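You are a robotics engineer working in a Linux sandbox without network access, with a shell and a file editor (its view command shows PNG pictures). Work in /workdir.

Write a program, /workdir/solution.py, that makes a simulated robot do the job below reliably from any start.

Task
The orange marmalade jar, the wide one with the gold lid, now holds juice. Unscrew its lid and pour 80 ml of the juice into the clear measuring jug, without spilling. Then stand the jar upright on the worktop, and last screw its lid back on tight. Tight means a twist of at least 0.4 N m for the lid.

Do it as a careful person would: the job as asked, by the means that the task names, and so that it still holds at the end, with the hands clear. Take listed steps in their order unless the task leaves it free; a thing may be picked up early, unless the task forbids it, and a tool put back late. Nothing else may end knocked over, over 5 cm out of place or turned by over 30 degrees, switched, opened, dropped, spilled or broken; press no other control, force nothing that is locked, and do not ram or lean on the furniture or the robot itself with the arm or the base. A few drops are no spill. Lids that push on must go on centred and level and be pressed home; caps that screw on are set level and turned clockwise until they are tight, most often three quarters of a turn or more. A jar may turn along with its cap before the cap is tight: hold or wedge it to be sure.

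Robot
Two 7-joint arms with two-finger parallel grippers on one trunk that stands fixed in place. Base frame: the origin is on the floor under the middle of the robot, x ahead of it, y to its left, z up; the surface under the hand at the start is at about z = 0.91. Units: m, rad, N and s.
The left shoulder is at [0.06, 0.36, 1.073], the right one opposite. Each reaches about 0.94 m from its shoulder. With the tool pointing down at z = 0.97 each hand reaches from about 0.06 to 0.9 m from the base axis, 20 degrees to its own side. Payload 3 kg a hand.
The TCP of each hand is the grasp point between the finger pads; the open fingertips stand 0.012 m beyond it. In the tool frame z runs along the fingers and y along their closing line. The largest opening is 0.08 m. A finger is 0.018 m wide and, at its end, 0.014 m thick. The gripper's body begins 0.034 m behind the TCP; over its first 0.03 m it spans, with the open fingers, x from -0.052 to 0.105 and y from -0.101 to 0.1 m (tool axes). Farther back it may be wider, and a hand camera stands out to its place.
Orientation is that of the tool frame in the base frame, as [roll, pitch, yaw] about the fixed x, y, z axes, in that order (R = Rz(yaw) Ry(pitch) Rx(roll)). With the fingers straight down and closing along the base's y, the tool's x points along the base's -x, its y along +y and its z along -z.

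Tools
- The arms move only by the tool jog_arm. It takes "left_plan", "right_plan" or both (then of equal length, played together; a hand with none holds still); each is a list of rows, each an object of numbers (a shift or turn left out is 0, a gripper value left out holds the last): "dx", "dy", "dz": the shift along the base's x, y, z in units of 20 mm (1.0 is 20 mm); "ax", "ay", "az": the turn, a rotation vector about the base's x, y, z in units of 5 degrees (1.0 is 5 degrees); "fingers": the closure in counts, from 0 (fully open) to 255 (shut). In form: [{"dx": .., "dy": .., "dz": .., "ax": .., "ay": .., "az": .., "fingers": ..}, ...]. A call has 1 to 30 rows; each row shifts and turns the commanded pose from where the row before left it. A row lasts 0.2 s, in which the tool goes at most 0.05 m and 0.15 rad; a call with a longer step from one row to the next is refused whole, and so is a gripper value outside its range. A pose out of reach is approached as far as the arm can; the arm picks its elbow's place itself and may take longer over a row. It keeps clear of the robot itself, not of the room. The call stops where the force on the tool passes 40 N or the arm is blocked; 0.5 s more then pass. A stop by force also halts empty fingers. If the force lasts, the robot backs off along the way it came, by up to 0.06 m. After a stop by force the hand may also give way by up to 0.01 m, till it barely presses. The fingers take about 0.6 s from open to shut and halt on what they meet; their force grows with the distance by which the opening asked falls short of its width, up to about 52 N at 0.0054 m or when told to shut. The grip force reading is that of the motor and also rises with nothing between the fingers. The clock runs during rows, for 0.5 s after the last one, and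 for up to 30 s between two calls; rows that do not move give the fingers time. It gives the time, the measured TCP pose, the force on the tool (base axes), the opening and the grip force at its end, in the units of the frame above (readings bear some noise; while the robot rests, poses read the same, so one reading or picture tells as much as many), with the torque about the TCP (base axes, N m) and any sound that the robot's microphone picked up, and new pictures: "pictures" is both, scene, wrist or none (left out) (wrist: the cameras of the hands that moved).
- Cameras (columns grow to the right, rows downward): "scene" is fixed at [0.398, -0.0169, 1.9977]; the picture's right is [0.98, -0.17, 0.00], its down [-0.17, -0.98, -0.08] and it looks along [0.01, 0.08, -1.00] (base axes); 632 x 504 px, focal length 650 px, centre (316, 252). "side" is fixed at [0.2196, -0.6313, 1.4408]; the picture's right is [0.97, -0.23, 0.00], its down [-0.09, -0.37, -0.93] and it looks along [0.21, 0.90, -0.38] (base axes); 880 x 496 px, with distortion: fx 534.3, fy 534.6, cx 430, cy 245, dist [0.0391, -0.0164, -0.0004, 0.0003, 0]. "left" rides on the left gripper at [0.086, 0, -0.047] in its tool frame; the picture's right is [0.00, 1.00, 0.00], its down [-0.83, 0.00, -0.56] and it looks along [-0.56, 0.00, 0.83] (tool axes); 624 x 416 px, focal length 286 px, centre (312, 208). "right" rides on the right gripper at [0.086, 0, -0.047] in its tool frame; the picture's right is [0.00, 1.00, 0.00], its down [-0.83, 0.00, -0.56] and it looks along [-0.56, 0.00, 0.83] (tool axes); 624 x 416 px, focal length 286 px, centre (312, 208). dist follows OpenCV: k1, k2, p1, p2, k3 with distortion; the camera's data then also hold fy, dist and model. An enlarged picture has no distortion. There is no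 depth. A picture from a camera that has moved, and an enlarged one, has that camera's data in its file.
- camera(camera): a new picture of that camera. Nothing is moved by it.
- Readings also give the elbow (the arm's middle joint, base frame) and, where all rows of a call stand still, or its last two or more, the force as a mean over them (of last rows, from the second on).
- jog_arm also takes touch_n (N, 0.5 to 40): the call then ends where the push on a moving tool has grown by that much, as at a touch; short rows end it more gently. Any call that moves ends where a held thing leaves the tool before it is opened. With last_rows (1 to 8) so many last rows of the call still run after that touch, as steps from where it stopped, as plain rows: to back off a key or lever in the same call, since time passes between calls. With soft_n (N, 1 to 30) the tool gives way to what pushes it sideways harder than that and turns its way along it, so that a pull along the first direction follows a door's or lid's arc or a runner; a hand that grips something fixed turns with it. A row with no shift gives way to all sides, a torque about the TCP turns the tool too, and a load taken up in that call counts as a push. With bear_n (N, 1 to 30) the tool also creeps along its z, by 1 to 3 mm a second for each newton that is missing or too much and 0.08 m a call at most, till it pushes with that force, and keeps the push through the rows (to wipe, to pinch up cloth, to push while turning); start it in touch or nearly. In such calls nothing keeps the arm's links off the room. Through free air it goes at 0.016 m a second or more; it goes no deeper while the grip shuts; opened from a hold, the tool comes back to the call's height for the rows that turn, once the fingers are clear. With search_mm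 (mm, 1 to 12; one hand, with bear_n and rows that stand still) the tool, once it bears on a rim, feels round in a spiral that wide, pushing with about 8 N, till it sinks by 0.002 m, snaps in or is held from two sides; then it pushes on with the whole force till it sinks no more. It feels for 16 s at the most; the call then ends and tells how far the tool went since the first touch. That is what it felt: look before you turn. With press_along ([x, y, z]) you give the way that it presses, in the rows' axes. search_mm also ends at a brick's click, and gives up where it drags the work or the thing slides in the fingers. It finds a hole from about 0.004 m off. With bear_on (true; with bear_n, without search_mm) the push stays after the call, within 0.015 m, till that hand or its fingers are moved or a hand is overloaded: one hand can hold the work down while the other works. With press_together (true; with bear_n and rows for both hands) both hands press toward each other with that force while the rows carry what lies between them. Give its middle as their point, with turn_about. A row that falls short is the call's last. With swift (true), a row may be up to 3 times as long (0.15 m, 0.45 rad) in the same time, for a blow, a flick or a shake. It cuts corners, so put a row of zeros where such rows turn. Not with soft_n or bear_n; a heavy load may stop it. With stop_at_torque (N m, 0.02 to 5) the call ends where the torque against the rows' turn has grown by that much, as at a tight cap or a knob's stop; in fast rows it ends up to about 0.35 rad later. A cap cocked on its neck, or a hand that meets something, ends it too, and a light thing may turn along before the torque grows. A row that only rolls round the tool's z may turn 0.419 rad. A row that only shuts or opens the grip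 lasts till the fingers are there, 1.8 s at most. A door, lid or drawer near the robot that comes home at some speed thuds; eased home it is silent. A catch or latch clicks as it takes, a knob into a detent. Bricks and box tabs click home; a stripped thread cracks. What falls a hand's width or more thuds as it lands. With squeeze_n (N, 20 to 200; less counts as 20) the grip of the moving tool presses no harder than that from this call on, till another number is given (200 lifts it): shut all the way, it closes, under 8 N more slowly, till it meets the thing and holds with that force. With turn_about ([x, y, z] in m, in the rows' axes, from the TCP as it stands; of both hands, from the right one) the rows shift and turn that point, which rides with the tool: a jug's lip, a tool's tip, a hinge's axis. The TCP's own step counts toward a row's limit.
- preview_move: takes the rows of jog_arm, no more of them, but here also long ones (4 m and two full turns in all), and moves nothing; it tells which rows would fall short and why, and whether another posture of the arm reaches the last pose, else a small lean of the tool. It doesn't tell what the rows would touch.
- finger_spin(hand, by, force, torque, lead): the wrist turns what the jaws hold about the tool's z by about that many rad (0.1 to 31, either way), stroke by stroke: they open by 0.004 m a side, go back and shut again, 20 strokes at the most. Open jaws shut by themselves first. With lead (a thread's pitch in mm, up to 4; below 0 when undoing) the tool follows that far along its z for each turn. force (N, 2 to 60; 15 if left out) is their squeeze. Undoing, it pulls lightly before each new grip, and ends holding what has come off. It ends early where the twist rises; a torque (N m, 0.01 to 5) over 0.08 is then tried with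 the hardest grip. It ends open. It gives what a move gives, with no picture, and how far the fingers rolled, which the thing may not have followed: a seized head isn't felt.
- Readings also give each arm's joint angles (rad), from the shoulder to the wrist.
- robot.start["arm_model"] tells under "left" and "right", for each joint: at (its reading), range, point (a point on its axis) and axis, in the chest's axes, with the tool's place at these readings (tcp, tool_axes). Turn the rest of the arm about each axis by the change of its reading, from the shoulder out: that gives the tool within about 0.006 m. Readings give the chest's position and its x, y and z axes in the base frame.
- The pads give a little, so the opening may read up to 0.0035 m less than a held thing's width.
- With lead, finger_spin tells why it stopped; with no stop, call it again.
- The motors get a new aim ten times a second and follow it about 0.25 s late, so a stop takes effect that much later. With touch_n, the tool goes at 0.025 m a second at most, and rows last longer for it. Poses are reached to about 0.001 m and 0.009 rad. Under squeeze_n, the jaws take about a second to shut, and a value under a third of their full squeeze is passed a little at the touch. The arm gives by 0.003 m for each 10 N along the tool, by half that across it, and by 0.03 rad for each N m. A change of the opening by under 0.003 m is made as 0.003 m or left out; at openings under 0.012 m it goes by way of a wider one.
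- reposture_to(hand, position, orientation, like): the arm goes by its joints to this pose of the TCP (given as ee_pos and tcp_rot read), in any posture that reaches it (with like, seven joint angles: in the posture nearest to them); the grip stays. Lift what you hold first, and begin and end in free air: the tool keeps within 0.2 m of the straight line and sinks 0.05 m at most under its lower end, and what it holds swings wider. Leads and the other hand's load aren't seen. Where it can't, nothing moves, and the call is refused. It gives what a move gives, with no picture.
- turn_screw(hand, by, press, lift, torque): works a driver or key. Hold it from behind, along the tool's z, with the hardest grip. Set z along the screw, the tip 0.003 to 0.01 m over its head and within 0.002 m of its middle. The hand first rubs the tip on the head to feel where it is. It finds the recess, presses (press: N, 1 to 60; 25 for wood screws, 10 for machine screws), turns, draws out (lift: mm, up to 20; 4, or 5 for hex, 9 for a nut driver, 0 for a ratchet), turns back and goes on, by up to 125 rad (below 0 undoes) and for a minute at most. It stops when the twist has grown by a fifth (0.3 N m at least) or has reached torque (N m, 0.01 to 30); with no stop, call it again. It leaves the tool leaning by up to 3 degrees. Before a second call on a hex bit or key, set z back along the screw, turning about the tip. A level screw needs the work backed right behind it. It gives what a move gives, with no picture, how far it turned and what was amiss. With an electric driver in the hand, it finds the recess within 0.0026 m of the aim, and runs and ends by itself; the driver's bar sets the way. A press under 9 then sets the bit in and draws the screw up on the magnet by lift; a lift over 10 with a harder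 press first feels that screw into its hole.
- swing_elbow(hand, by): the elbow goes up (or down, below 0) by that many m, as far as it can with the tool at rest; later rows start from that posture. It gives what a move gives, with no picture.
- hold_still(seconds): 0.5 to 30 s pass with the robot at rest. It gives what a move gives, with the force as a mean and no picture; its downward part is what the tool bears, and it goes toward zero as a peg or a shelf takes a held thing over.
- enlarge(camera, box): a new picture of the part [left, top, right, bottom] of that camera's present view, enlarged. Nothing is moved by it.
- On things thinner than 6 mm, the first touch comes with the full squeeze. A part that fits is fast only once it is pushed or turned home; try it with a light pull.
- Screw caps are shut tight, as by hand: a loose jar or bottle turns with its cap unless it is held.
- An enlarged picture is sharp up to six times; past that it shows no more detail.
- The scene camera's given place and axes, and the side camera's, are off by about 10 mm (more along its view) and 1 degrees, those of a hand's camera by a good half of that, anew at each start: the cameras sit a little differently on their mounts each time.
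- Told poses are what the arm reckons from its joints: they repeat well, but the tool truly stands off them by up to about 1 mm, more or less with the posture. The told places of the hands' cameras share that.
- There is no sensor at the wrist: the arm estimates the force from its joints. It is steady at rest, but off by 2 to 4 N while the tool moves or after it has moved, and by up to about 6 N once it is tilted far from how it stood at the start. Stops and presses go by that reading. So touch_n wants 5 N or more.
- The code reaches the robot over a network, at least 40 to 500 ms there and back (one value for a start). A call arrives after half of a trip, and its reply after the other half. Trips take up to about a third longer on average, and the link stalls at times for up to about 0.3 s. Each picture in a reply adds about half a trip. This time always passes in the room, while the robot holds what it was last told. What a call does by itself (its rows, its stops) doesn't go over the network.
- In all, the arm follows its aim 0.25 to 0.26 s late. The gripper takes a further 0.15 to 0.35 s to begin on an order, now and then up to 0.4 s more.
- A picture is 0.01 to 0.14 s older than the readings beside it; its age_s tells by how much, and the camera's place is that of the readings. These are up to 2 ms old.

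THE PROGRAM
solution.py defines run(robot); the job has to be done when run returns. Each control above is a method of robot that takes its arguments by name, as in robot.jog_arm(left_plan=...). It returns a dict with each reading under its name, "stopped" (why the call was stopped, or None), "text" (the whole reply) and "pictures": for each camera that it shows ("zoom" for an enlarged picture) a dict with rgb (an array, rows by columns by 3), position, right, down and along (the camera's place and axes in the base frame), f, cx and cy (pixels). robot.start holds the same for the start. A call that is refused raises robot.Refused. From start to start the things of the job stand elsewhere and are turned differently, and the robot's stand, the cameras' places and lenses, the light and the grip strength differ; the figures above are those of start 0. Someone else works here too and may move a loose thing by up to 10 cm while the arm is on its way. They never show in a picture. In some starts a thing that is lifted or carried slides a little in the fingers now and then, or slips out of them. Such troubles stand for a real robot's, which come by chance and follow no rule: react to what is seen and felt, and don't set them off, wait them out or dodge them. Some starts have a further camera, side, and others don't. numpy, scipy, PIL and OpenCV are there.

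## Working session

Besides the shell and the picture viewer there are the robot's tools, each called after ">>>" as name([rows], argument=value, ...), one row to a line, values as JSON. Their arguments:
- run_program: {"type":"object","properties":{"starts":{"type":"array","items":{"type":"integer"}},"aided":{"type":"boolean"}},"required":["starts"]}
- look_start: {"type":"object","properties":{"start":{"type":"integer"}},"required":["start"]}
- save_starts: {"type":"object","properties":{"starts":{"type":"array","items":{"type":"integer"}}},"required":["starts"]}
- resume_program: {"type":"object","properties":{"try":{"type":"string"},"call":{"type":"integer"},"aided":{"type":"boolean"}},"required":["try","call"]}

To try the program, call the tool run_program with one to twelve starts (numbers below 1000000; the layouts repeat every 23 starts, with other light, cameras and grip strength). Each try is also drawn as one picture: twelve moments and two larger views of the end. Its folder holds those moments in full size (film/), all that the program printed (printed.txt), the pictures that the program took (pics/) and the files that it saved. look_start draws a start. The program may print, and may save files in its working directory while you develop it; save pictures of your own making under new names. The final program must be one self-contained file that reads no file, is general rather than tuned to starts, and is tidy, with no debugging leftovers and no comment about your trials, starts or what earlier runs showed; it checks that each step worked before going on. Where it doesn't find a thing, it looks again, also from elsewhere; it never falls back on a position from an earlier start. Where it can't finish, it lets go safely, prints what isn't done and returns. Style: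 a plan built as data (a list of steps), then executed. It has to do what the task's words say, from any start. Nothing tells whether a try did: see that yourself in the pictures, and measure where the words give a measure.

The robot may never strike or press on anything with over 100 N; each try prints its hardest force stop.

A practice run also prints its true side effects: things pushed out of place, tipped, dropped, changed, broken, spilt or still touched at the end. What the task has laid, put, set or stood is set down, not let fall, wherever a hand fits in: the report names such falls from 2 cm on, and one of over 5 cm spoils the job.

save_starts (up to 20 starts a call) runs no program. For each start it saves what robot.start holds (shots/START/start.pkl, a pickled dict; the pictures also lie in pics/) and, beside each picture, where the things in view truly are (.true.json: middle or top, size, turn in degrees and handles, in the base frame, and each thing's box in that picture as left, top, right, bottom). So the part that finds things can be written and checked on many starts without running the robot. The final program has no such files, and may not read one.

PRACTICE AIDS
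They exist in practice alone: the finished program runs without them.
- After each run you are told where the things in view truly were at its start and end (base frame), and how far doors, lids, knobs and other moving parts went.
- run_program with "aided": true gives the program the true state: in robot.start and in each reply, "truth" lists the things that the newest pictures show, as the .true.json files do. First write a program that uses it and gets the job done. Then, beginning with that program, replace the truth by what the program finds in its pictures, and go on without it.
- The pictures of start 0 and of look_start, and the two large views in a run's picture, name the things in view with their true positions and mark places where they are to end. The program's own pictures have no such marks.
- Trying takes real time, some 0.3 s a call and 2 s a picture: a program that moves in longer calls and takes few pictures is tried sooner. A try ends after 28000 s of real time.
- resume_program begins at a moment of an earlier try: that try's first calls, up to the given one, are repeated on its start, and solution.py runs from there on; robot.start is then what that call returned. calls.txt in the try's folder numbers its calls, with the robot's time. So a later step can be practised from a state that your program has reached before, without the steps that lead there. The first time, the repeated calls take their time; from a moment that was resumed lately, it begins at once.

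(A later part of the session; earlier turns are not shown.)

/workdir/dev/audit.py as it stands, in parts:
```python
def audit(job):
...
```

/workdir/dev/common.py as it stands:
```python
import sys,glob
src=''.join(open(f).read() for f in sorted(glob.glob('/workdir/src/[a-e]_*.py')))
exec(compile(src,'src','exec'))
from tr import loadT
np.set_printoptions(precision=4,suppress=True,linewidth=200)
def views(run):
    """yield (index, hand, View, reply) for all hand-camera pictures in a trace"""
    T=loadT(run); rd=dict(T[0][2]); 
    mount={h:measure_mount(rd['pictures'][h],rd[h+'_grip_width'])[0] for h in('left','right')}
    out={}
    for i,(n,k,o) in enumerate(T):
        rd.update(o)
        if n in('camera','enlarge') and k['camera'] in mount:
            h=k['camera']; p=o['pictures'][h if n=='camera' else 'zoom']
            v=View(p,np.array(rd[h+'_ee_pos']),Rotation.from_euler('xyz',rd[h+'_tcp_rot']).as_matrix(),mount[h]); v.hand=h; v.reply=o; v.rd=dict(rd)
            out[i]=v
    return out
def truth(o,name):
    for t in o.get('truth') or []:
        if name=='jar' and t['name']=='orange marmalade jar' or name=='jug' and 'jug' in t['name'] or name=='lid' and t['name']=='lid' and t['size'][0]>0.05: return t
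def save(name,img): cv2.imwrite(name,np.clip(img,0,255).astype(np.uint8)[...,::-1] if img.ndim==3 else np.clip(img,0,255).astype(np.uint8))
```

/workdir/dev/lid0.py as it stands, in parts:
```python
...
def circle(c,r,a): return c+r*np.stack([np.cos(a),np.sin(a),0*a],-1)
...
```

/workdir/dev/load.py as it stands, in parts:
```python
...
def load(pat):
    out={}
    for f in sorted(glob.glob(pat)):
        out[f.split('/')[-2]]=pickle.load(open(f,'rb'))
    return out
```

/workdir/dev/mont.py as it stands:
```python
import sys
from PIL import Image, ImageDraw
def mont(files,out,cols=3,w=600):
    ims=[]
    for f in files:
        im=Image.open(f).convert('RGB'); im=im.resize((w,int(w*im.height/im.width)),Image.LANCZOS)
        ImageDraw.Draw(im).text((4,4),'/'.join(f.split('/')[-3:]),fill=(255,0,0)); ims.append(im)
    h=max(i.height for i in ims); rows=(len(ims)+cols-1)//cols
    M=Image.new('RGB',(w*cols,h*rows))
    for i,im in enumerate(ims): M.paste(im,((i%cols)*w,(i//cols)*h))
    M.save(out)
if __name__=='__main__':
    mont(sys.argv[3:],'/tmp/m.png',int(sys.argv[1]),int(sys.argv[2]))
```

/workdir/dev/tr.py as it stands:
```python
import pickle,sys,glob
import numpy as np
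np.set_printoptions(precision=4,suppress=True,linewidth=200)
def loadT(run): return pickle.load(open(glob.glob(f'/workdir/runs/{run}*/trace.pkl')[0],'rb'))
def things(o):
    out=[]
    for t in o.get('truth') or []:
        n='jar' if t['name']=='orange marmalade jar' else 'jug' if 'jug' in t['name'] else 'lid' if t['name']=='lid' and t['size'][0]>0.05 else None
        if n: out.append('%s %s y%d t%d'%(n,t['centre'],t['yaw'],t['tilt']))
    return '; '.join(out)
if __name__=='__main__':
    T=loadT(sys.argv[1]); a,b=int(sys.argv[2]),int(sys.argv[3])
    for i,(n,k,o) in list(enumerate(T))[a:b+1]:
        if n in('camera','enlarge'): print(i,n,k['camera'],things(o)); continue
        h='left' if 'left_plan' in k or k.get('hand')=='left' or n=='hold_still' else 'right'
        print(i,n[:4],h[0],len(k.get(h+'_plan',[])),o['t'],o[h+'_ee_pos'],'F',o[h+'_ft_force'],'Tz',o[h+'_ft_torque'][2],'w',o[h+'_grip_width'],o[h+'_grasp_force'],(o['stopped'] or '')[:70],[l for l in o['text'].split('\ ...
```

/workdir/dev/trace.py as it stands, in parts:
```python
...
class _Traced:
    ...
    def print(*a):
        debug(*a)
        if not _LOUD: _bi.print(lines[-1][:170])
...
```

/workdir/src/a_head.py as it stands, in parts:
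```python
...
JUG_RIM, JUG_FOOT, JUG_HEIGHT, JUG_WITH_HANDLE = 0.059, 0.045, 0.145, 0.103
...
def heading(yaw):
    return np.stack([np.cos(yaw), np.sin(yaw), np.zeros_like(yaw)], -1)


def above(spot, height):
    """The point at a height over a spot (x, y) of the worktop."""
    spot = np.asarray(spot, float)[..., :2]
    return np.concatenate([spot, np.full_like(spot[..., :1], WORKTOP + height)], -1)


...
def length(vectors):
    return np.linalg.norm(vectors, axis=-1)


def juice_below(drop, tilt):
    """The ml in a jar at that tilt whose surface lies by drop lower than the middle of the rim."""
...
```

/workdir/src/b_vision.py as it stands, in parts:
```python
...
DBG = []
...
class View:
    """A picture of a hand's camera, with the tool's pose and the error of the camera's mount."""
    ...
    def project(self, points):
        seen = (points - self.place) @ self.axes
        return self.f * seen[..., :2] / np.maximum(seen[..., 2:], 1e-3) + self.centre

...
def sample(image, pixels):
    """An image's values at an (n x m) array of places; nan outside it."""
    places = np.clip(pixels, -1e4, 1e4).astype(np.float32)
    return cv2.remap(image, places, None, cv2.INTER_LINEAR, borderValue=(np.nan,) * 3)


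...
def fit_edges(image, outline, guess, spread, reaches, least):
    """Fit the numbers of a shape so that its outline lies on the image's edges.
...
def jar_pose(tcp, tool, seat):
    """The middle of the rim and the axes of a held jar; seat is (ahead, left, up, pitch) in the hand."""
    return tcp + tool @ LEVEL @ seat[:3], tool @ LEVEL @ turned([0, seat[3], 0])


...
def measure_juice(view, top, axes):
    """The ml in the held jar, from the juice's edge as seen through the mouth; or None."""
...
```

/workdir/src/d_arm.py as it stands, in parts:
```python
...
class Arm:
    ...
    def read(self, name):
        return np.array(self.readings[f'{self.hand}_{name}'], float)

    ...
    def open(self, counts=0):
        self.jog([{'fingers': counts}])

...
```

```bash
cd /workdir; python3 dev/tr.py 029_start24 8 66 | cut -c1-260; cat runs/029_start27/log.txt | cut -c1-200 | grep -v turned
```

```text
8 camera right jar [0.511, 0.06, 0.961] y-52 t0; jug [0.346, 0.383, 0.982] y-62 t0; lid [0.511, 0.06, 1.009] y-52 t0
9 jog_ r 20 15.8 [0.3799, -0.4803, 1.3004] F [-0.4, 1.4, -0.9] Tz -0.12 w 0.08 0.1  
10 jog_ l 30 22.4 [0.4776, 0.0901, 1.1704] F [-0.6, -2.6, -2.0] Tz 0.26 w 0.08 0.1  
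11 jog_ l 7 24.4 [0.4449, 0.0492, 1.1365] F [-2.2, -3.9, -1.6] Tz 0.37 w 0.08 0.1  
12 camera left jar [0.511, 0.06, 0.961] y-52 t0; jug [0.346, 0.383, 0.982] y-62 t0; lid [0.511, 0.06, 1.009] y-52 t0
13 jog_ l 6 29.8 [0.4504, 0.0508, 1.0264] F [-0.4, -2.8, -1.4] Tz 0.34 w 0.08 0.0  
14 camera left jar [0.511, 0.06, 0.961] y-52 t0; jug [0.346, 0.383, 0.982] y-62 t0; lid [0.511, 0.06, 1.009] y-52 t0
15 jog_ l 4 33.1 [0.4508, 0.0502, 0.9661] F [1.1, -3.4, 0.7] Tz 0.41 w 0.08 0.1  
16 camera left jar [0.511, 0.06, 0.961] y-52 t0; jug [0.346, 0.383, 0.982] y-62 t0; lid [0.511, 0.06, 1.009] y-52 t0
17 jog_ l 2 34.3 [0.4647, 0.0538, 0.9673] F [-2.2, -3.2, -1.5] Tz 0.4 w 0.08 0.0  
18 jog_ l 5 36.7 [0.5047, 0.0598, 0.9655] F [-1.4, -3.0, -1.5] Tz 0.24 w 0.08 0.0  
19 jog_ l 1 38.6 [0.5045, 0.0595, 0.9657] F [-1.6, -2.8, -1.8] Tz 0.28 w 0.0712 53.2  
20 camera left jar [0.511, 0.06, 0.961] y-52 t0; jug [0.346, 0.383, 0.982] y-62 t0; lid [0.511, 0.06, 1.009] y-52 t0
21 jog_ r 23 44.0 [0.5145, 0.0614, 1.1558] F [0.4, -0.5, 1.1] Tz -0.06 w 0.08 0.1  
22 camera right jar [0.511, 0.06, 0.961] y-52 t0; jug [0.346, 0.383, 0.982] y-62 t0; lid [0.511, 0.06, 1.009] y-52 t0
23 jog_ r 5 45.9 [0.5107, 0.0596, 1.0561] F [0.6, 0.6, 0.3] Tz 0.06 w 0.08 0.2  
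24 camera right jar [0.511, 0.06, 0.961] y-52 t0; jug [0.346, 0.383, 0.982] y-62 t0; lid [0.511, 0.06, 1.009] y-52 t0
25 jog_ r 2 47.1 [0.5111, 0.0596, 1.0412] F [0.3, -0.2, 1.2] Tz -0.04 w 0.08 0.1  
26 jog_ r 2 48.6 [0.5117, 0.0601, 1.0186] F [-0.7, -1.1, 0.4] Tz 0.08 w 0.08 0.1  
27 jog_ r 1 50.4 [0.5117, 0.06, 1.0187] F [0.0, 0.1, -0.1] Tz 0.08 w 0.06 53.1  
28 jog_ r 18 54.6 [0.5113, 0.0601, 1.0198] F [0.1, 4.0, 0.2] Tz -0.14 w 0.06 53.0  
29 jog_ r 1 55.8 [0.5114, 0.0595, 1.0196] F [-0.9, 0.1, 0.6] Tz -0.01 w 0.0741 0.1  
30 jog_ r 20 60.5 [0.5114, 0.0593, 1.0196] F [0.5, -0.3, 0.3] Tz -0.01 w 0.0741 0.1  
31 jog_ r 1 62.2 [0.5113, 0.0595, 1.0197] F [-1.8, -2.4, 3.4] Tz -0.06 w 0.0595 52.7  
32 jog_ r 18 66.4 [0.5116, 0.0603, 1.021] F [0.5, 2.8, 0.3] Tz -0.19 w 0.0593 52.8  
33 jog_ r 1 67.4 [0.5116, 0.0592, 1.0208] F [1.2, -0.4, -0.1] Tz -0.11 w 0.0733 0.0  
34 jog_ r 20 72.0 [0.5112, 0.0598, 1.0208] F [-1.0, -0.4, 0.6] Tz -0.13 w 0.0733 0.2  
35 jog_ r 1 73.8 [0.5114, 0.06, 1.021] F [-0.8, 0.3, 0.4] Tz -0.1 w 0.06 52.7  
36 jog_ r 18 78.1 [0.5114, 0.0599, 1.0219] F [0.1, 1.8, 1.0] Tz -0.15 w 0.06 52.4  
37 jog_ r 4 79.5 [0.5113, 0.0599, 1.0254] F [-1.0, 0.4, 0.2] Tz -0.18 w 0.06 52.8  
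38 jog_ r 2 80.8 [0.5112, 0.0591, 1.0426] F [0.6, -0.1, -0.1] Tz -0.21 w 0.0612 0.3  
39 jog_ r 4 82.2 [0.511, 0.0591, 1.07] F [0.6, 0.2, -0.4] Tz -0.28 w 0.06 53.1  
40 jog_ r 30 86.8 [0.5118, 0.0593, 1.0295] F [0.4, 0.0, 1.4] Tz -0.04 w 0.06 53.3 stopped in row 15 (right hand): the force on the tool changed by as mu 
41 jog_ r 1 88.0 [0.5118, 0.0593, 1.0294] F [0.2, 0.0, 0.7] Tz -0.03 w 0.08 0.0  
42 jog_ r 11 90.9 [0.5116, 0.0592, 1.1603] F [-0.7, -0.9, 0.6] Tz -0.29 w 0.08 0.0  
43 jog_ r 30 97.5 [0.3799, -0.4785, 1.2995] F [-1.1, 0.0, 0.0] Tz -0.1 w 0.08 0.1  
44 jog_ r 1 98.3 [0.3803, -0.4798, 1.2995] F [-1.0, 0.2, 0.2] Tz -0.11 w 0.08 0.1  
45 camera left jar [0.512, 0.06, 0.961] y-52 t0; jug [0.346, 0.383, 0.982] y-62 t0; lid [0.512, 0.06, 1.012] y-141 t0
46 jog_ r 23 103.8 [0.514, 0.061, 1.1561] F [-1.7, -0.7, 0.0] Tz -0.06 w 0.08 0.1  
47 camera right jar [0.512, 0.06, 0.961] y-52 t0; jug [0.346, 0.383, 0.982] y-62 t0; lid [0.512, 0.06, 1.012] y-141 t0
48 jog_ r 5 105.7 [0.5103, 0.0614, 1.0559] F [-0.5, -0.6, 1.8] Tz 0.05 w 0.08 0.1  
49 camera right jar [0.512, 0.06, 0.961] y-52 t0; jug [0.346, 0.383, 0.982] y-62 t0; lid [0.512, 0.06, 1.012] y-141 t0
50 jog_ r 2 107.0 [0.5101, 0.0622, 1.041] F [-2.0, 0.3, 1.3] Tz 0.17 w 0.08 0.1  
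51 jog_ r 2 108.5 [0.5106, 0.0621, 1.0186] F [-0.9, 0.5, 2.1] Tz 0.05 w 0.08 0.0  
52 jog_ r 1 110.2 [0.5105, 0.0616, 1.0187] F [-0.9, -1.1, 1.9] Tz 0.02 w 0.0595 52.7  
53 jog_ r 18 114.5 [0.5117, 0.0628, 1.0193] F [1.0, -3.7, -0.6] Tz -1.21 w 0.0599 53.4  
54 jog_ r 1 115.7 [0.5105, 0.0631, 1.0197] F [-0.9, -0.7, 0.0] Tz -0.1 w 0.0739 0.0  
55 jog_ r 20 120.3 [0.5106, 0.0623, 1.0196] F [-0.5, 0.1, 1.5] Tz -0.22 w 0.0739 0.0  
56 jog_ r 1 122.0 [0.5104, 0.0619, 1.0196] F [-2.3, -2.6, 0.7] Tz -0.19 w 0.0593 52.2  
57 jog_ r 18 126.3 [0.5087, 0.0583, 1.0252] F [-2.9, -3.7, 1.8] Tz -0.18 w 0.0 40.3 stopped in row 16 (right hand): the held thing left the tool; the comm 
58 jog_ r 1 128.7 [0.5082, 0.0578, 1.0253] F [-0.8, -1.5, 1.0] Tz -0.06 w 0.0798 0.0  
59 jog_ r 11 131.5 [0.5088, 0.0585, 1.1595] F [-1.6, -1.0, 0.7] Tz -0.23 w 0.0798 0.0  
60 jog_ r 30 138.2 [0.3798, -0.4797, 1.3006] F [0.4, -0.5, 0.1] Tz -0.17 w 0.0798 0.1  
61 camera left jar [0.53, 0.073, 0.967] y-31 t18; jug [0.346, 0.383, 0.982] y-62 t0; lid [0.545, 0.078, 1.015] y-162 t18
62 jog_ r 1 139.2 [0.3798, -0.4795, 1.3006] F [0.4, -0.3, 0.0] Tz -0.18 w 0.0798 0.0  
63 jog_ r 2 140.2 [0.3807, -0.4804, 1.2995] F [0.0, -0.1, 0.2] Tz -0.09 w 0.0798 0.1  
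64 camera left jar [0.53, 0.073, 0.967] y-31 t18; jug [0.346, 0.383, 0.982] y-62 t0; lid [0.545, 0.078, 1.015] y-162 t18
65 jog_ r 1 142.3 [0.3808, -0.4802, 1.2995] F [0.0, 0.2, 0.2] Tz -0.09 w 0.0798 0.0  
66 jog_ r 2 143.3 [0.3798, -0.4801, 1.2998] F [0.1, 0.1, 0.4] Tz -0.07 w 0.0798 0.0  
[0] == measure the cameras' mounts 0
[0] == find the jar and the jug 0
[8] survey [ 0.5675 -0.1218] [0.418 0.16 ] 0.6686 0.2462
[8] == make room round the jar 9.2
[8] station [ 0.51 -0.12] -3.84
[23] == hold the jar 34.9
[35] == unscrew the lid 65.5
[53] pull 0.0038 [-1.2 -0.9 -0.7]
[55] lid place [ 0.4528 -0.2893] 90 1.286
[64] == pour 80 ml into the jug 134.9
[67] open jar [ 0.0086 -0.0002  0.0456  0.    ] [0.0085 0.0001 0.0452 0.0175] 0.9348
[70] seat [ 5.807   0.2203 44.9859 18.909 ]
[71] pour yaw 40.82 2.178
[74] seat [ 5.8219  0.1949 44.9506 18.2891]
[74] gauge 159.6 0.05256 1
[76] seat [ 5.7779  0.178  44.9068 20.1817]
[76] jug [0.418 0.16 ] 0.5585 0.5585
[79] seat [ 5.8012  0.1706 44.9637 18.5331]
[79] gauge 158.7 0.04737 0.9333
[81] seat [ 5.6336  0.1502 44.9008 33.8954]
[81] jug [0.42  0.156] 0.4858 0.4858
[88] seat [ 5.769   0.1499 44.939  18.046 ]
[88] gauge 107.8 0.06023 1
[88] POURED 50.82 full 158.7 extra 1 2.421
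[90] seat [ 5.639   0.1881 44.9546 25.6985]
[90] jug [0.42 0.16] 0.6051 0.6051
[97] seat [ 5.7367  0.1616 44.9589 17.6219]
[97] gauge 93.59 0.06368 1
[97] POURED 65.06 full 158.7 extra 2.421 3.215
[99] seat [ 5.5614  0.1808 44.8414 35.2022]
[99] jug [0.418 0.16 ] 0.5932 0.5932
[106] seat [ 5.7432  0.1797 44.9342 16.6948]
[106] gauge 89.04 0.06479 1
[106] POURED 69.62 full 158.7 extra 3.215 3.236
[108] seat [ 5.5795  0.1795 44.8567 32.1915]
[108] jug [0.42 0.16] 0.5929 0.5929
[115] seat [ 5.7206  0.1341 44.9213 16.7868]
[115] gauge 82.66 0.06619 1
[115] POURED 75.99 full 158.7 extra 3.236 2.755
[117] seat [ 5.5735  0.1958 44.8826 27.3658]
[117] jug [0.418 0.16 ] 0.561 0.561
[124] seat [ 5.6943  0.1645 44.9314 16.04  ]
[124] gauge 82.52 0.06618 1
[124] POURED 76.13 full 158.7 extra 2.755 2.574
[126] seat [ 5.5766  0.2301 44.8799 24.7134]
[126] jug [0.418 0.16 ] 0.5806 0.5806
[133] seat [ 5.6728  0.1723 44.9291 16.0358]
[133] gauge 81.58 0.06611 1
[133] POURED 77.08 full 158.7 extra 2.574 2.691
[135] seat [ 5.5     0.2233 44.8608 32.454 ]
[135] jug [0.418 0.16 ] 0.5643 0.5643
[142] seat [ 5.6565  0.1611 44.9222 16.1353]
[142] gauge 81.78 0.06654 1
[142] POURED 76.87 full 158.7 extra 2.691 2.333
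[144] seat [ 5.5643  0.2117 44.8963 23.1486]
[144] jug [0.42 0.16] 0.5755 0.5755
[148] Could not pour 80 ml into the jug: the juice does not run.
[149] == pour 80 ml into the jug 328.8
[149] pour yaw 40.96 2.174
[152] seat [ 5.6371  0.1864 44.9085 15.6697]
[152] jug [0.422 0.16 ] 0.4583 0.4583
[155] seat [ 5.6506  0.1783 44.932  14.3745]
[155] gauge 81.12 0.06594 1
[155] == stand the jar upright 340.4
[158] loose lid [ 0.4528 -0.2856] 0.9678 1
[159] lid place [ 0.4528 -0.2856] 90 1.122
[161] seat [ 5.6288  0.1866 44.9837 15.3664]
[164] stood [ 0.5072 -0.119   0.9672] [ 2.6 -1.8  3.4]
[167] open jar [0.0061 0.0002 0.0447 0.    ] [0.0075 0.0002 0.0444 0.0303] 0.9348
[170] seat [ 9.5852  0.3809 45.2186 16.5898]
[170] == screw the lid on tight 364.7
[170] lid place [ 0.4528 -0.2856] 90 1.158
[182] lid off by [ 1.3625 -0.0751 -0.2008] 0.5556
[228] shut off by [ 0.8199  0.4089 -0.0999] 0.5833
[228] == take the hands away 463.7
[241] audit 1.793 [0.2802 0.0781 0.989 ] 0.26
[245] Done: 78 ml poured, and the jar is shut.
```

```bash
cd /workdir; for r in runs/029_start*; do echo $r; grep -E "POURED|pull|audit|shut off|lid off" $r/log.txt | cut -c1-150; done; echo; cat runs/02[5-9]_start*/log.txt | grep pull | awk '{print $3}' | sort | uniq -c
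```

```text
runs/029_start16
[37] pull 0.0015 [-0.1 -1.5 -8.8]
[43] pull 0.004 [ 0.6 -1.7 -0.4]
[78] POURED 55.09 full 121.3 extra 1 2.813
[87] POURED 72.96 full 121.3 extra 2.813 3.004
[96] POURED 84.25 full 121.3 extra 3.004 2.365
[123] lid off by [-0.0425 -2.7349 -0.2055] 0.7083
[166] shut off by [-0.2625 -0.032   0.432 ] 0.9028
[179] audit 1.806 [0.3468 0.1516 0.989 ] 0.26
runs/029_start23
[37] pull 0.0044 [-0.4 -0.9  0.3]
[72] POURED 52.64 full 117.8 extra 1 2.639
[81] POURED 71.05 full 117.8 extra 2.639 3.128
[90] POURED 78.38 full 117.8 extra 3.128 2.798
[117] lid off by [ 2.4996 -0.5676  0.0265] 0.7222
[162] shut off by [0.5574 0.009  0.4349] 0.9306
[175] audit 1.806 [0.45   0.1263 0.989 ] 0.26
runs/029_start24
[37] pull 0.0035 [-1.   0.4  0.2]
runs/029_start25
[52] pull 0.0039 [0.8 1.9 1.3]
[87] POURED 64.39 full 126.5 extra 1 1.21
[96] POURED 76.33 full 126.5 extra 1.21 1.549
[105] POURED 80.35 full 126.5 extra 1.549 1.408
[132] lid off by [ 1.3494 -1.6961 -1.7394] 0.8333
[177] shut off by [-0.1241  0.1187 -0.2148] 0.7639
[190] audit 1.268 [0.3996 0.2508 0.989 ] 0.26
runs/029_start26
[37] pull 0.0022 [ 3.3  4.3 -1.7]
[43] pull 0.0032 [ 2.1  4.6 -1.2]
[79] POURED 52.7 full 140.2 extra 1 2.523
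[88] POURED 73.16 full 140.2 extra 2.523 2.605
[97] POURED 80.51 full 140.2 extra 2.605 2.163
[125] lid off by [ 1.0602 -1.0739 -0.7037] 0.6944
[170] shut off by [-0.1726  0.3659 -0.1513] 0.8472
[183] audit 1.806 [0.284  0.1782 0.989 ] 0.26
runs/029_start27
[53] pull 0.0038 [-1.2 -0.9 -0.7]
[88] POURED 50.82 full 158.7 extra 1 2.421
[97] POURED 65.06 full 158.7 extra 2.421 3.215
[106] POURED 69.62 full 158.7 extra 3.215 3.236
[115] POURED 75.99 full 158.7 extra 3.236 2.755
[124] POURED 76.13 full 158.7 extra 2.755 2.574
[133] POURED 77.08 full 158.7 extra 2.574 2.691
[142] POURED 76.87 full 158.7 extra 2.691 2.333
[182] lid off by [ 1.3625 -0.0751 -0.2008] 0.5556
[228] shut off by [ 0.8199  0.4089 -0.0999] 0.5833
[241] audit 1.793 [0.2802 0.0781 0.989 ] 0.26
runs/029_start30
[52] pull 0.0013 [-0.5  0.  -6.4]
[58] pull 0.0041 [ 0.5 -0.2  1.5]
[92] POURED 59.66 full 121.4 extra 1 1.837
[101] POURED 74.66 full 121.4 extra 1.837 2.144
[110] POURED 81.88 full 121.4 extra 2.144 1.68
[136] lid off by [ 2.1834  0.7487 -1.0801] 0.75
[175] shut off by [0.345  0.1994 0.3971] 0.9306
[188] audit 1.806 [0.2628 0.1016 0.989 ] 0.26
runs/029_start4
[52] pull 0.0018 [ 0.9  1.7 -8.3]
[58] pull 0.0041 [-1.3  1.5 -1.2]
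[92] POURED 56.21 full 121.6 extra 1 2.474
[101] POURED 75.91 full 121.6 extra 2.474 2.096
[110] POURED 83.16 full 121.6 extra 2.096 1.042
[137] lid off by [ 1.2929 -0.5867 -1.478 ] 0.7222
[183] shut off by [0.3471 0.4422 0.3746] 0.8472
[195] audit 1.806 [0.2608 0.1336 0.989 ] 0.26

      1 0.0001
      1 0.0005
      1 0.0006
      1 0.0007
      1 0.0008
      2 0.001
      1 0.0011
      3 0.0012
      2 0.0013
      1 0.0015
      1 0.0016
      1 0.0017
      1 0.0018
      1 0.0022
      2 0.0023
      1 0.0028
      2 0.0029
      2 0.003
      3 0.0032
      1 0.0034
      1 0.0035
      1 0.0036
      3 0.0037
      1 0.0038
      2 0.0039
      4 0.004
      2 0.0041
      2 0.0044
```

```bash
cd /workdir; grep turned runs/029_start16/log.txt | cut -c1-150; grep turned runs/029_start26/log.txt | cut -c1-150 | tail -14; ls runs/029_start24
```

```text
[133] turned [ 0.3836 -0.0316  1.0224] 90.11 -0.14 -0.01 -0.59 False
[134] turned [ 0.3835 -0.0316  1.0222] 75.44 -0.115 0.05 -0.58 False
[135] turned [ 0.3835 -0.0317  1.022 ] 60.26 -0.095 0.1 -0.57 False
[136] turned [ 0.3835 -0.0317  1.0219] 45.42 -0.035 0.21 -0.58 False
[137] turned [ 0.3834 -0.0317  1.0216] 30.12 -0.07 0.11 -0.61 False
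[138] turned [ 0.3834 -0.0318  1.0214] 15.11 -0.1 0.07 -0.59 False
[142] turned [ 0.3833 -0.0315  1.0183] 89.88 0.045 0.19 -0.4 False
[143] turned [ 0.3833 -0.0316  1.0181] 75.1 -0.005 0.09 -0.4 False
[144] turned [ 0.3833 -0.0316  1.018 ] 59.97 -0.025 0.07 -0.38 False
[145] turned [ 0.3835 -0.0319  1.0177] 45.3 0.015 0.12 -0.41 False
[146] turned [ 0.3834 -0.0319  1.0175] 30.29 0.03 0.17 -0.39 False
[147] turned [ 0.3834 -0.032   1.0174] 15.11 -0.015 0.09 -0.38 False
[151] turned [ 0.3832 -0.0316  1.0169] 89.71 0.015 0.06 -0.41 False
[152] turned [ 0.3832 -0.0316  1.0167] 75.1 -2.776e-17 0.03 -0.41 False
[153] turned [ 0.3832 -0.0316  1.0166] 60.09 0.09 0.18 -0.44 False
[154] turned [ 0.3832 -0.0314  1.0164] 45.02 0.04 0.11 -0.41 False
[155] turned [ 0.3834 -0.0315  1.0162] 30.12 0.285 0.27 -0.74 False
[156] turned [ 0.3833 -0.0315  1.0162] 15.74 0.425 0.46 -0.83 True
[157] turned [ 0.3833 -0.0315  1.0162] 12.82 0.525 0.59 -0.9 True
[158] turned [ 0.3833 -0.0316  1.0162] 9.895 0.635 0.73 -0.98 True
[159] turned [ 0.3833 -0.0316  1.0161] 6.973 0.665 0.72 -1.05 True
[160] turned [ 0.3833 -0.0316  1.0161] 4.509 0.71 0.74 -1.12 True
[164] turned [ 0.3832 -0.0318  1.0168] 88.39 0.87 0.75 -1.35 True
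[148] turned [ 0.4708 -0.0356  1.0183] 30.15 -0.165 0.01 0.04 False
[149] turned [ 0.471  -0.0358  1.0181] 15.02 -0.195 -0.05 0.04 False
[153] turned [ 0.4704 -0.0329  1.0168] 89.74 -0.005 0.01 0.12 False
[154] turned [ 0.4707 -0.0335  1.0167] 75.07 -0.015 0 0.13 False
[155] turned [ 0.4709 -0.0343  1.0165] 59.83 0.065 -0.01 -0.04 False
[156] turned [ 0.4711 -0.0345  1.0163] 44.7 0.15 0.09 -0.11 False
[157] turned [ 0.4706 -0.0351  1.016 ] 29.86 0.42 0.33 -0.41 False
[158] turned [ 0.4704 -0.0351  1.016 ] 15.54 0.54 0.46 -0.52 True
[159] turned [ 0.4703 -0.0351  1.0159] 12.67 0.62 0.55 -0.59 True
[160] turned [ 0.4702 -0.035   1.0159] 9.867 0.65 0.55 -0.65 True
[161] turned [ 0.4703 -0.0352  1.0158] 6.715 0.77 0.7 -0.74 True
[162] turned [ 0.4702 -0.0352  1.0158] 3.908 0.735 0.63 -0.74 True
[167] turned [ 0.4694 -0.0352  1.0184] 89.97 0.635 0.6 -0.82 True
[168] turned [ 0.4694 -0.0351  1.0183] 88.53 0.71 0.67 -0.9 True
calls.txt
film
film.png
log.txt
pics
printed.txt
solution.py
trace.pkl
```

```bash
cd /workdir; cat runs/029_start16/printed.txt | cut -c1-400; cat runs/029_start24/printed.txt | cut -c1-300 | tail -5; head -5 runs/029_start24/calls.txt | cut -c1-200
cat > dev/t30.py <<'E'
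from common import *
import pickle
ims=[]
for r in sorted(glob.glob('/workdir/runs/029_start*/audit.pkl')):
    rgb,f,c,place,axes,jug,ml=pickle.load(open(r,'rb'))
    print(r,rgb.shape,f,place,jug,ml)
    im=rgb[::-1,::-1].copy(); cv2.putText(im,r.split('/')[-2]+' %.1f'%ml,(5,20),0,0.7,(255,0,0),2); save('/tmp/aud_%s.png'%r.split('/')[-2],im); ims.append('/tmp/aud_%s.png'%r.split('/')[-2])
print(' '.join(ims))
E
cd dev; python3 t30.py; python3 mont.py 3 620 /tmp/aud_029*.png
```

```text
[183] Done: 84 ml poured, and the jar is shut.
[64] Could not unscrew the lid: the rim is not to be seen where it was.
[70] Could not unscrew the lid: the rim is not to be seen where it was.
[76] Could not unscrew the lid: the rim is not to be seen where it was.
[82] Could not unscrew the lid: the rim is not to be seen where it was.
[82] Giving up: the rim is not to be seen where it was. Not done: unscrew the lid; pour 80 ml into the jug; stand the jar upright; screw the lid on tight; take the hands 
1 2.8 s jog_arm
2 4.6 s jog_arm
3 4.7 s camera
4 4.9 s camera
5 7.2 s jog_arm
/workdir/runs/029_start16/audit.pkl (416, 624, 3) 1079.9 [0.2518 0.1386 0.9704] [0.508 0.18 ] 84.25362316606726
/workdir/runs/029_start23/audit.pkl (416, 624, 3) 1079.9 [0.458  0.0222 0.9649] [0.45 0.29] 78.37803017631657
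/workdir/runs/029_start25/audit.pkl (416, 624, 3) 1086.5 [0.3818 0.1526 0.9703] [0.428 0.412] 80.35234256962116
/workdir/runs/029_start26/audit.pkl (416, 624, 3) 1086.5 [0.2484 0.0845 0.9746] [0.34  0.332] 80.50954050932991
/workdir/runs/029_start27/audit.pkl (416, 624, 3) 1086.5 [0.1912 0.0375 0.9707] [0.422 0.16 ] 77.53438729384104
/workdir/runs/029_start30/audit.pkl (416, 624, 3) 1079.9 [0.1674 0.0862 0.9689] [0.424 0.13 ] 81.88187043261581
/workdir/runs/029_start4/audit.pkl (416, 624, 3) 1086.5 [0.1697 0.1172 0.9634] [0.422 0.162] 83.15744747911103
/tmp/aud_029_start16.png /tmp/aud_029_start23.png /tmp/aud_029_start25.png /tmp/aud_029_start26.png /tmp/aud_029_start27.png /tmp/aud_029_start30.png /tmp/aud_029_start4.png
```

View /tmp/m.png

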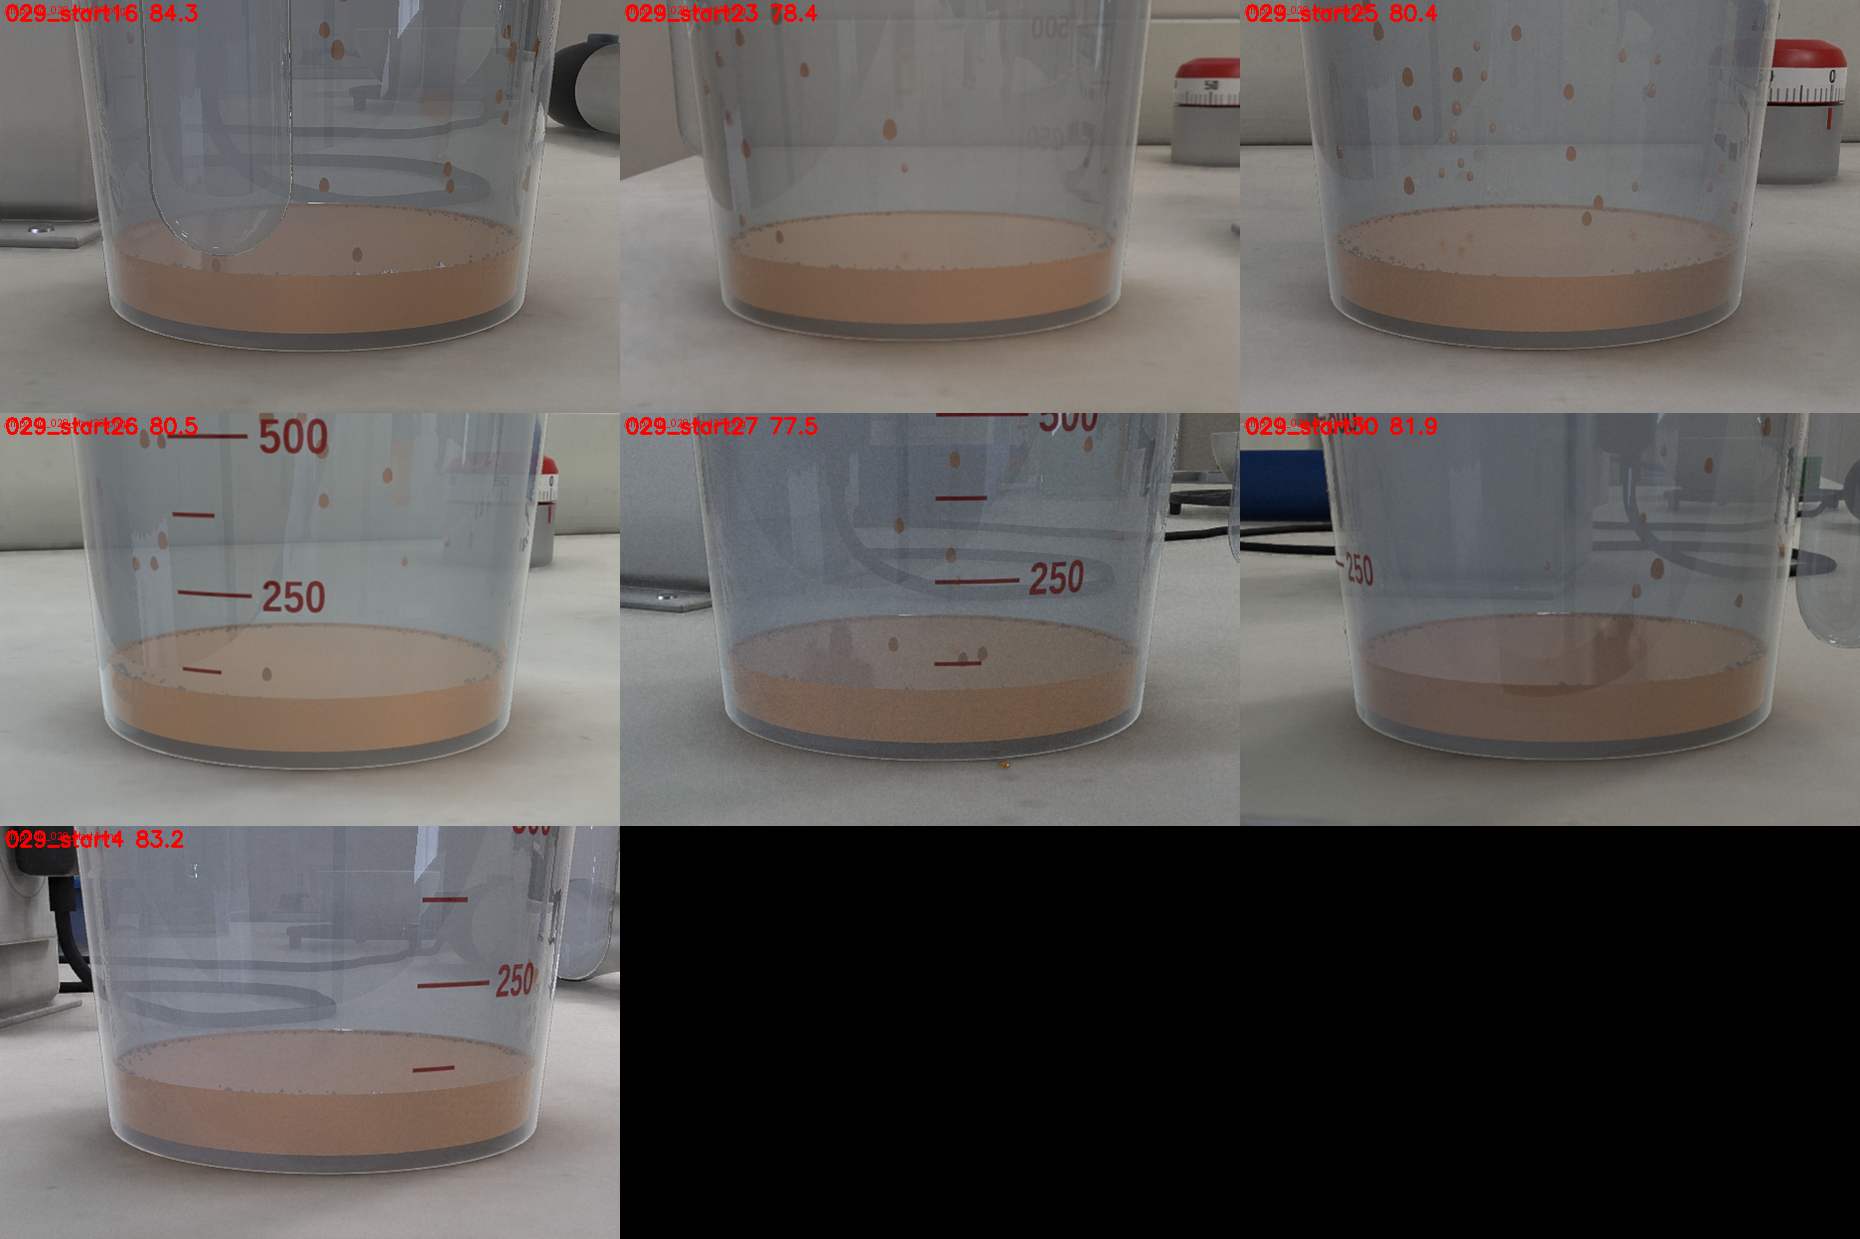

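```bash
cd /workdir/dev; cat > t31.py <<'E'
from common import *
import pickle,sys
def audit(path,verbose=False):
    rgb,f,c,place,axes,jug,ml=pickle.load(open(path,'rb'))
    v=View(dict(rgb=rgb,f=f,cx=c[0]+.5,cy=c[1]+.5),np.zeros(3),np.eye(3),np.zeros(6)); v.place=place; v.axes=axes
    R,G,B=np.moveaxis(v.rgb,2,0); yel=((R-B)/(R+B+10)).astype(np.float32)
    # fit juice band: near arc top & bottom + side edges; params x,y,z0,z1,r0
    slope=(JUG_RIM-JUG_FOOT)/JUG_HEIGHT
    def arc(p,z,a):
        r=p[4]+slope*(z-0.003); b=math.atan2(place[1]-p[1],place[0]-p[0])
        px=v.project(above(p[:2],z)+r*heading(b+a)); n=np.gradient(px,axis=0)[:,::-1]*[1,-1]; n/=length(n)[:,None]; return px,n
    a=np.radians(np.linspace(-72,72,60)); af=np.radians(np.linspace(100,260,50))
    def ol(p,far=True):
        p0,n0=arc(p,p[2],a); p1,n1=arc(p,p[3],a); p2,n2=arc(p,p[3],af)
        n0*=np.sign(n0[:,1:]); n1*=-np.sign(n1[:,1:]); n2*=-np.sign(n2[:,1:])  # picture is upside down
        zs=np.linspace(p[2]+.002,p[3]-.001,10); b=math.atan2(place[1]-p[1],place[0]-p[0]); t=math.acos(p[4]/length(place[:2]-p[:2]))
        s=[v.project(np.array([above(p[:2],z)+(p[4]+slope*(z-.003))*heading(np.array(b+sg*t)) for z in zs])) for sg in(-1,1)]
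        ns=[np.tile([np.sign(p0[:,0].mean()-q[0,0]),0],(10,1)) for q in s]
        return np.vstack([p0,p1,p2,*s]),np.vstack([n0,n1,n2,*ns])
    best=None
    for dz in(-.003,0,.003):
        g=[*jug,0.003+dz,0.016+dz,0.043]
        p,sh=fit_edges(yel,ol,g,np.array([.01,.01,.005,.005,.00005]),(14,8,4,3),0.006)
        if best is None or sh>best[1]: best=p,sh
    p,sh=best
    h=p[3]-p[2]; r0=p[4]; r1=r0+slope*h; vol=1e6*math.pi*h*(r0*r0+r0*r1+r1*r1)/3
    im=rgb.copy()
    for q in ol(p)[0]: cv2.circle(im,(int(round(q[0])),int(round(q[1]))),1,(0,255,0),-1)
    # ticks
    red=((R-G)/(R+G+10)).astype(np.float32); out=[]
    zs=np.arange(0.017,0.09,0.0001); an=np.radians(np.arange(-60,60,1.)); b=math.atan2(place[1]-p[1],place[0]-p[0])
    P=np.array([above(p[:2],z+p[2]-.003)+(0.045+slope*z+.0002)*heading(b+an) for z in zs])
    ch=np.nan_to_num(sample(red,v.project(P))); ch=ch-ndimage.median_filter(ch,(41,1)); ch=ndimage.uniform_filter1d(ch,12,axis=1)
    k=(ch.clip(0)**2)[:80].sum(0).argmax(); col=ch[:,k]
    pk=[i for i in range(3,len(col)-3) if col[i]==col[max(0,i-20):i+20].max() and col[i]>0.07]
    cen=[np.average(zs[max(i-7,0):i+8],weights=col[max(i-7,0):i+8].clip(0)**2) for i in pk]
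    tv=[1e6*math.pi*(z-.003)*(r0*r0+r0*(r0+slope*(z-.003))+(r0+slope*(z-.003))**2)/3 for z in cen]
    print(path.split('/')[-2],'gauge %.1f'%ml,'geom %.1f'%vol,'h %.2f'%(1000*h),'z0 %.1f'%(1000*p[2]),'share %.2f'%sh,'off',np.round(1000*(p[:2]-jug),1),'ticks',np.round(1000*np.array(cen),1),np.round(tv))
    save('/tmp/aud_%s.png'%path.split('/')[-2],im[::-1,::-1])
for r in sorted(glob.glob('/workdir/runs/%s*/audit.pkl'%sys.argv[1])): audit(r)
E
python3 t31.py 029;  python3 mont.py 3 420 /tmp/aud_029*.png
```

```text
029_start16 gauge 84.3 geom 66.7 h 11.20 z0 7.9 share 0.96 off [-24.9  -6.1] ticks [] []
029_start23 gauge 78.4 geom 63.0 h 10.58 z0 6.9 share 0.98 off [ -0.5 -22.9] ticks [] []
029_start25 gauge 80.4 geom 64.0 h 10.75 z0 7.9 share 0.93 off [ -6.9 -25. ] ticks [] []
029_start26 gauge 80.5 geom 63.7 h 10.70 z0 6.7 share 0.97 off [ -7.8 -21.9] ticks [18.7 33.4 47.5 61. ] [ 94. 189. 285. 382.]
029_start27 gauge 77.5 geom 61.3 h 10.31 z0 9.1 share 0.96 off [-22.7 -13.3] ticks [18.3 32.9 46.9 60.3] [ 92. 186. 281. 377.]
029_start30 gauge 81.9 geom 65.2 h 10.96 z0 8.7 share 0.81 off [-24.9  -7.6] ticks [31.  35.6] [173. 203.]
029_start4 gauge 83.2 geom 67.2 h 11.28 z0 8.1 share 0.95 off [-24.7  -8. ] ticks [18.4 32.9 46.9] [ 92. 186. 281.]
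```

View /tmp/m.png

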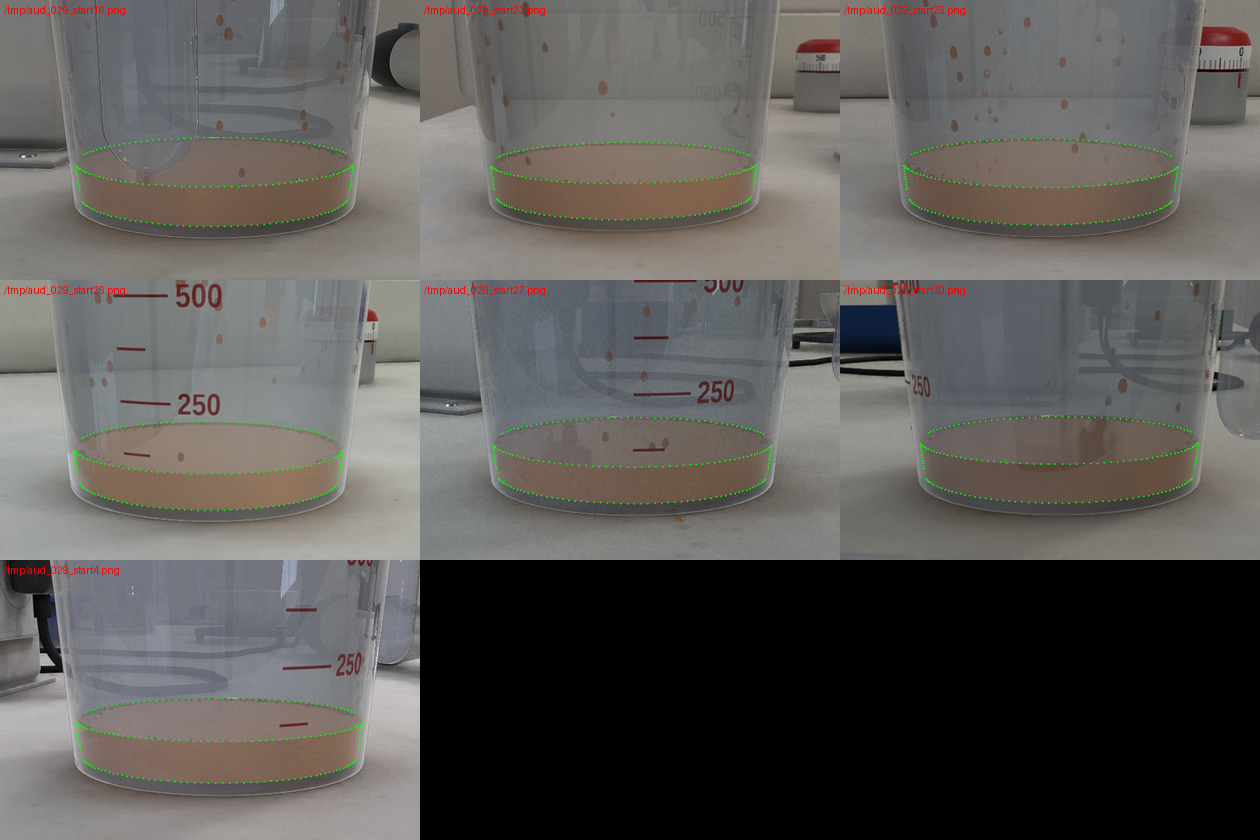

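```bash
cd /workdir/dev; cat > t32.py <<'E'
import common
from common import *
import re
true={'16':66.7,'23':63.0,'25':64.0,'26':63.7,'27':61.3,'30':65.2,'4':67.2}
D={}
for s in true:
    run='029_start'+s; L=open(f'/workdir/runs/{run}/log.txt').read().split('\n'); V=views(run); g=[]
    for i,l in enumerate(L):
        if ' gauge ' in l:
            k=int(l[1:l.index(']')]); seat=np.array([float(x) for x in L[i-1].split('seat [')[1].strip(' ]').split()])/1000
            g.append((V[k],seat))
    D[s]=g
for r in (0.0338,0.0343,0.0348,0.0352):
    common.BORE=((0.0, 0.013, 0.026, 0.097, 0.099), (0.0252, 0.0252, r, r, r-0.0018))
    out=[];first=[]
    for s,g in D.items():
        m=[measure_juice(v,*jar_pose(v.tcp,v.tool,seat)) for v,seat in (g[0],g[1],g[-1])]
        out.append(m[1]-m[2]-true[s]*1.337); first.append(m[0]-m[1])
    print(r,np.round(out,1),np.mean(out).round(2),'tilt consistency',np.round(first,1))
E
python3 t32.py; python3 - <<'E'
import json,glob
for t in json.load(open(glob.glob('/workdir/shots/0/pics/*scene*.true.json')[0])) if glob.glob('/workdir/shots/0/pics/*scene*.true.json') else []:
    if 'jug' in str(t) or 'marmalade' in str(t): print(t)
E
```

```text
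0.0338 [-4.9 -5.8 -5.3 -4.6 -4.4 -5.3 -6.7] -5.3 tilt consistency [2.7 3.4 2.4 2.  1.  2.6 3.9]
0.0343 [-3.6 -4.6 -3.7 -2.3 -1.5 -3.9 -5.1] -3.54 tilt consistency [3.5 4.  3.2 2.6 1.4 3.4 4.5]
0.0348 [-2.3 -3.6 -2.3 -0.1  1.3 -2.8 -3.8] -1.95 tilt consistency [4.3 4.8 4.  3.3 1.7 4.3 5.6]
0.0352 [-1.6 -3.  -1.2  1.7  3.7 -2.1 -3. ] -0.79 tilt consistency [5.  5.6 4.6 3.9 2.  5.4 6.1]
```

```bash
cd /workdir/dev; cat >> t32.py <<'E'
print('edge radius fixed')
import math
def drop_of(v,seat,re):
    common.BORE=((0.0, 0.013, 0.026, 0.097, 0.099), (0.0252, 0.0252, re, re, re-0.0018))
    top,axes=jar_pose(v.tcp,v.tool,seat); measure_juice(v,top,axes); return common.DBG[0],math.acos(axes[2,2])
for re in (0.033,0.0338):
  DD={s:[drop_of(v,seat,re) for v,seat in (g[0],g[1],g[-1])] for s,g in D.items()}
  for r in (0.0338,0.0345,0.035):
   for bot in (0.097,0.099,0.101):
    common.BORE=((0.0, 0.013, 0.026, bot-0.002, bot), (0.0252, 0.0252, r, r, r-0.0018))
    M={s:[juice_below(*d) for d in ds] for s,ds in DD.items()}
    out=[m[1]-m[2]-true[s]*1.337 for s,m in M.items()]
    print(re,r,bot,np.round(out,1),np.mean(out).round(2),np.std(out).round(2),np.round([m[0]-m[1] for m in M.values()],1))
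E
python3 t32.py | tail -19
```

```text
edge radius fixed
0.033 0.0338 0.097 [-6.  -6.9 -6.3 -5.4 -5.4 -6.4 -7.8] -6.31 0.77 [1.5 2.3 1.1 1.1 0.5 1.3 2.8]
0.033 0.0338 0.099 [-3.6 -4.6 -4.6 -4.7 -5.4 -4.1 -5.5] -4.64 0.61 [1.5 2.3 1.1 1.1 0.5 1.3 2.8]
0.033 0.0338 0.101 [-1.5 -2.5 -3.1 -4.3 -5.4 -2.2 -3.5] -3.22 1.23 [1.5 2.3 1.1 1.1 0.5 1.3 2.8]
0.033 0.0345 0.097 [-3.  -4.1 -3.4 -2.2 -2.2 -3.4 -4.8] -3.3 0.86 [1.5 2.4 1.2 1.1 0.6 1.4 2.9]
0.033 0.0345 0.099 [-0.5 -1.6 -1.5 -1.5 -2.2 -1.1 -2.3] -1.53 0.6 [1.5 2.4 1.2 1.1 0.6 1.4 2.9]
0.033 0.0345 0.101 [ 1.8  0.5  0.1 -1.  -2.2  1.  -0.2] -0.02 1.22 [1.5 2.4 1.2 1.1 0.6 1.4 2.9]
0.033 0.035 0.097 [-0.8 -2.1 -1.3  0.1  0.1 -1.3 -2.6] -1.12 0.94 [1.6 2.4 1.2 1.1 0.6 1.4 3. ]
0.033 0.035 0.099 [ 1.8  0.5  0.7  0.9  0.1  1.1 -0.1] 0.71 0.6 [1.6 2.4 1.2 1.1 0.6 1.4 3. ]
0.033 0.035 0.101 [4.2 2.7 2.3 1.4 0.1 3.3 2.1] 2.29 1.21 [1.6 2.4 1.2 1.1 0.6 1.4 3. ]
0.0338 0.0338 0.097 [-7.6 -8.4 -7.3 -5.5 -4.4 -7.8 -9.3] -7.19 1.55 [2.7 3.4 2.4 2.  1.  2.6 3.9]
0.0338 0.0338 0.099 [-4.9 -5.8 -5.3 -4.6 -4.4 -5.3 -6.7] -5.3 0.73 [2.7 3.4 2.4 2.  1.  2.6 3.9]
0.0338 0.0338 0.101 [-2.5 -3.6 -3.6 -4.  -4.4 -3.1 -4.5] -3.67 0.64 [2.7 3.4 2.4 2.  1.  2.6 3.9]
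0.0338 0.0345 0.097 [-4.6 -5.7 -4.4 -2.4 -1.2 -5.  -6.4] -4.23 1.69 [2.8 3.5 2.6 2.1 1.  2.7 4.1]
0.0338 0.0345 0.099 [-1.8 -3.  -2.3 -1.4 -1.2 -2.3 -3.7] -2.25 0.81 [2.8 3.5 2.6 2.1 1.  2.7 4.1]
0.0338 0.0345 0.101 [ 0.7 -0.6 -0.5 -0.7 -1.2 -0.  -1.3] -0.52 0.62 [2.8 3.5 2.6 2.1 1.  2.7 4.1]
0.0338 0.035 0.097 [-2.5 -3.7 -2.3 -0.1  1.2 -2.9 -4.2] -2.09 1.8 [2.9 3.6 2.6 2.2 1.  2.8 4.2]
0.0338 0.035 0.099 [ 0.4 -1.  -0.1  0.9  1.2 -0.2 -1.5] -0.04 0.89 [2.9 3.6 2.6 2.2 1.  2.8 4.2]
0.0338 0.035 0.101 [3.  1.5 1.8 1.6 1.2 2.2 1. ] 1.76 0.61 [2.9 3.6 2.6 2.2 1.  2.8 4.2]
```

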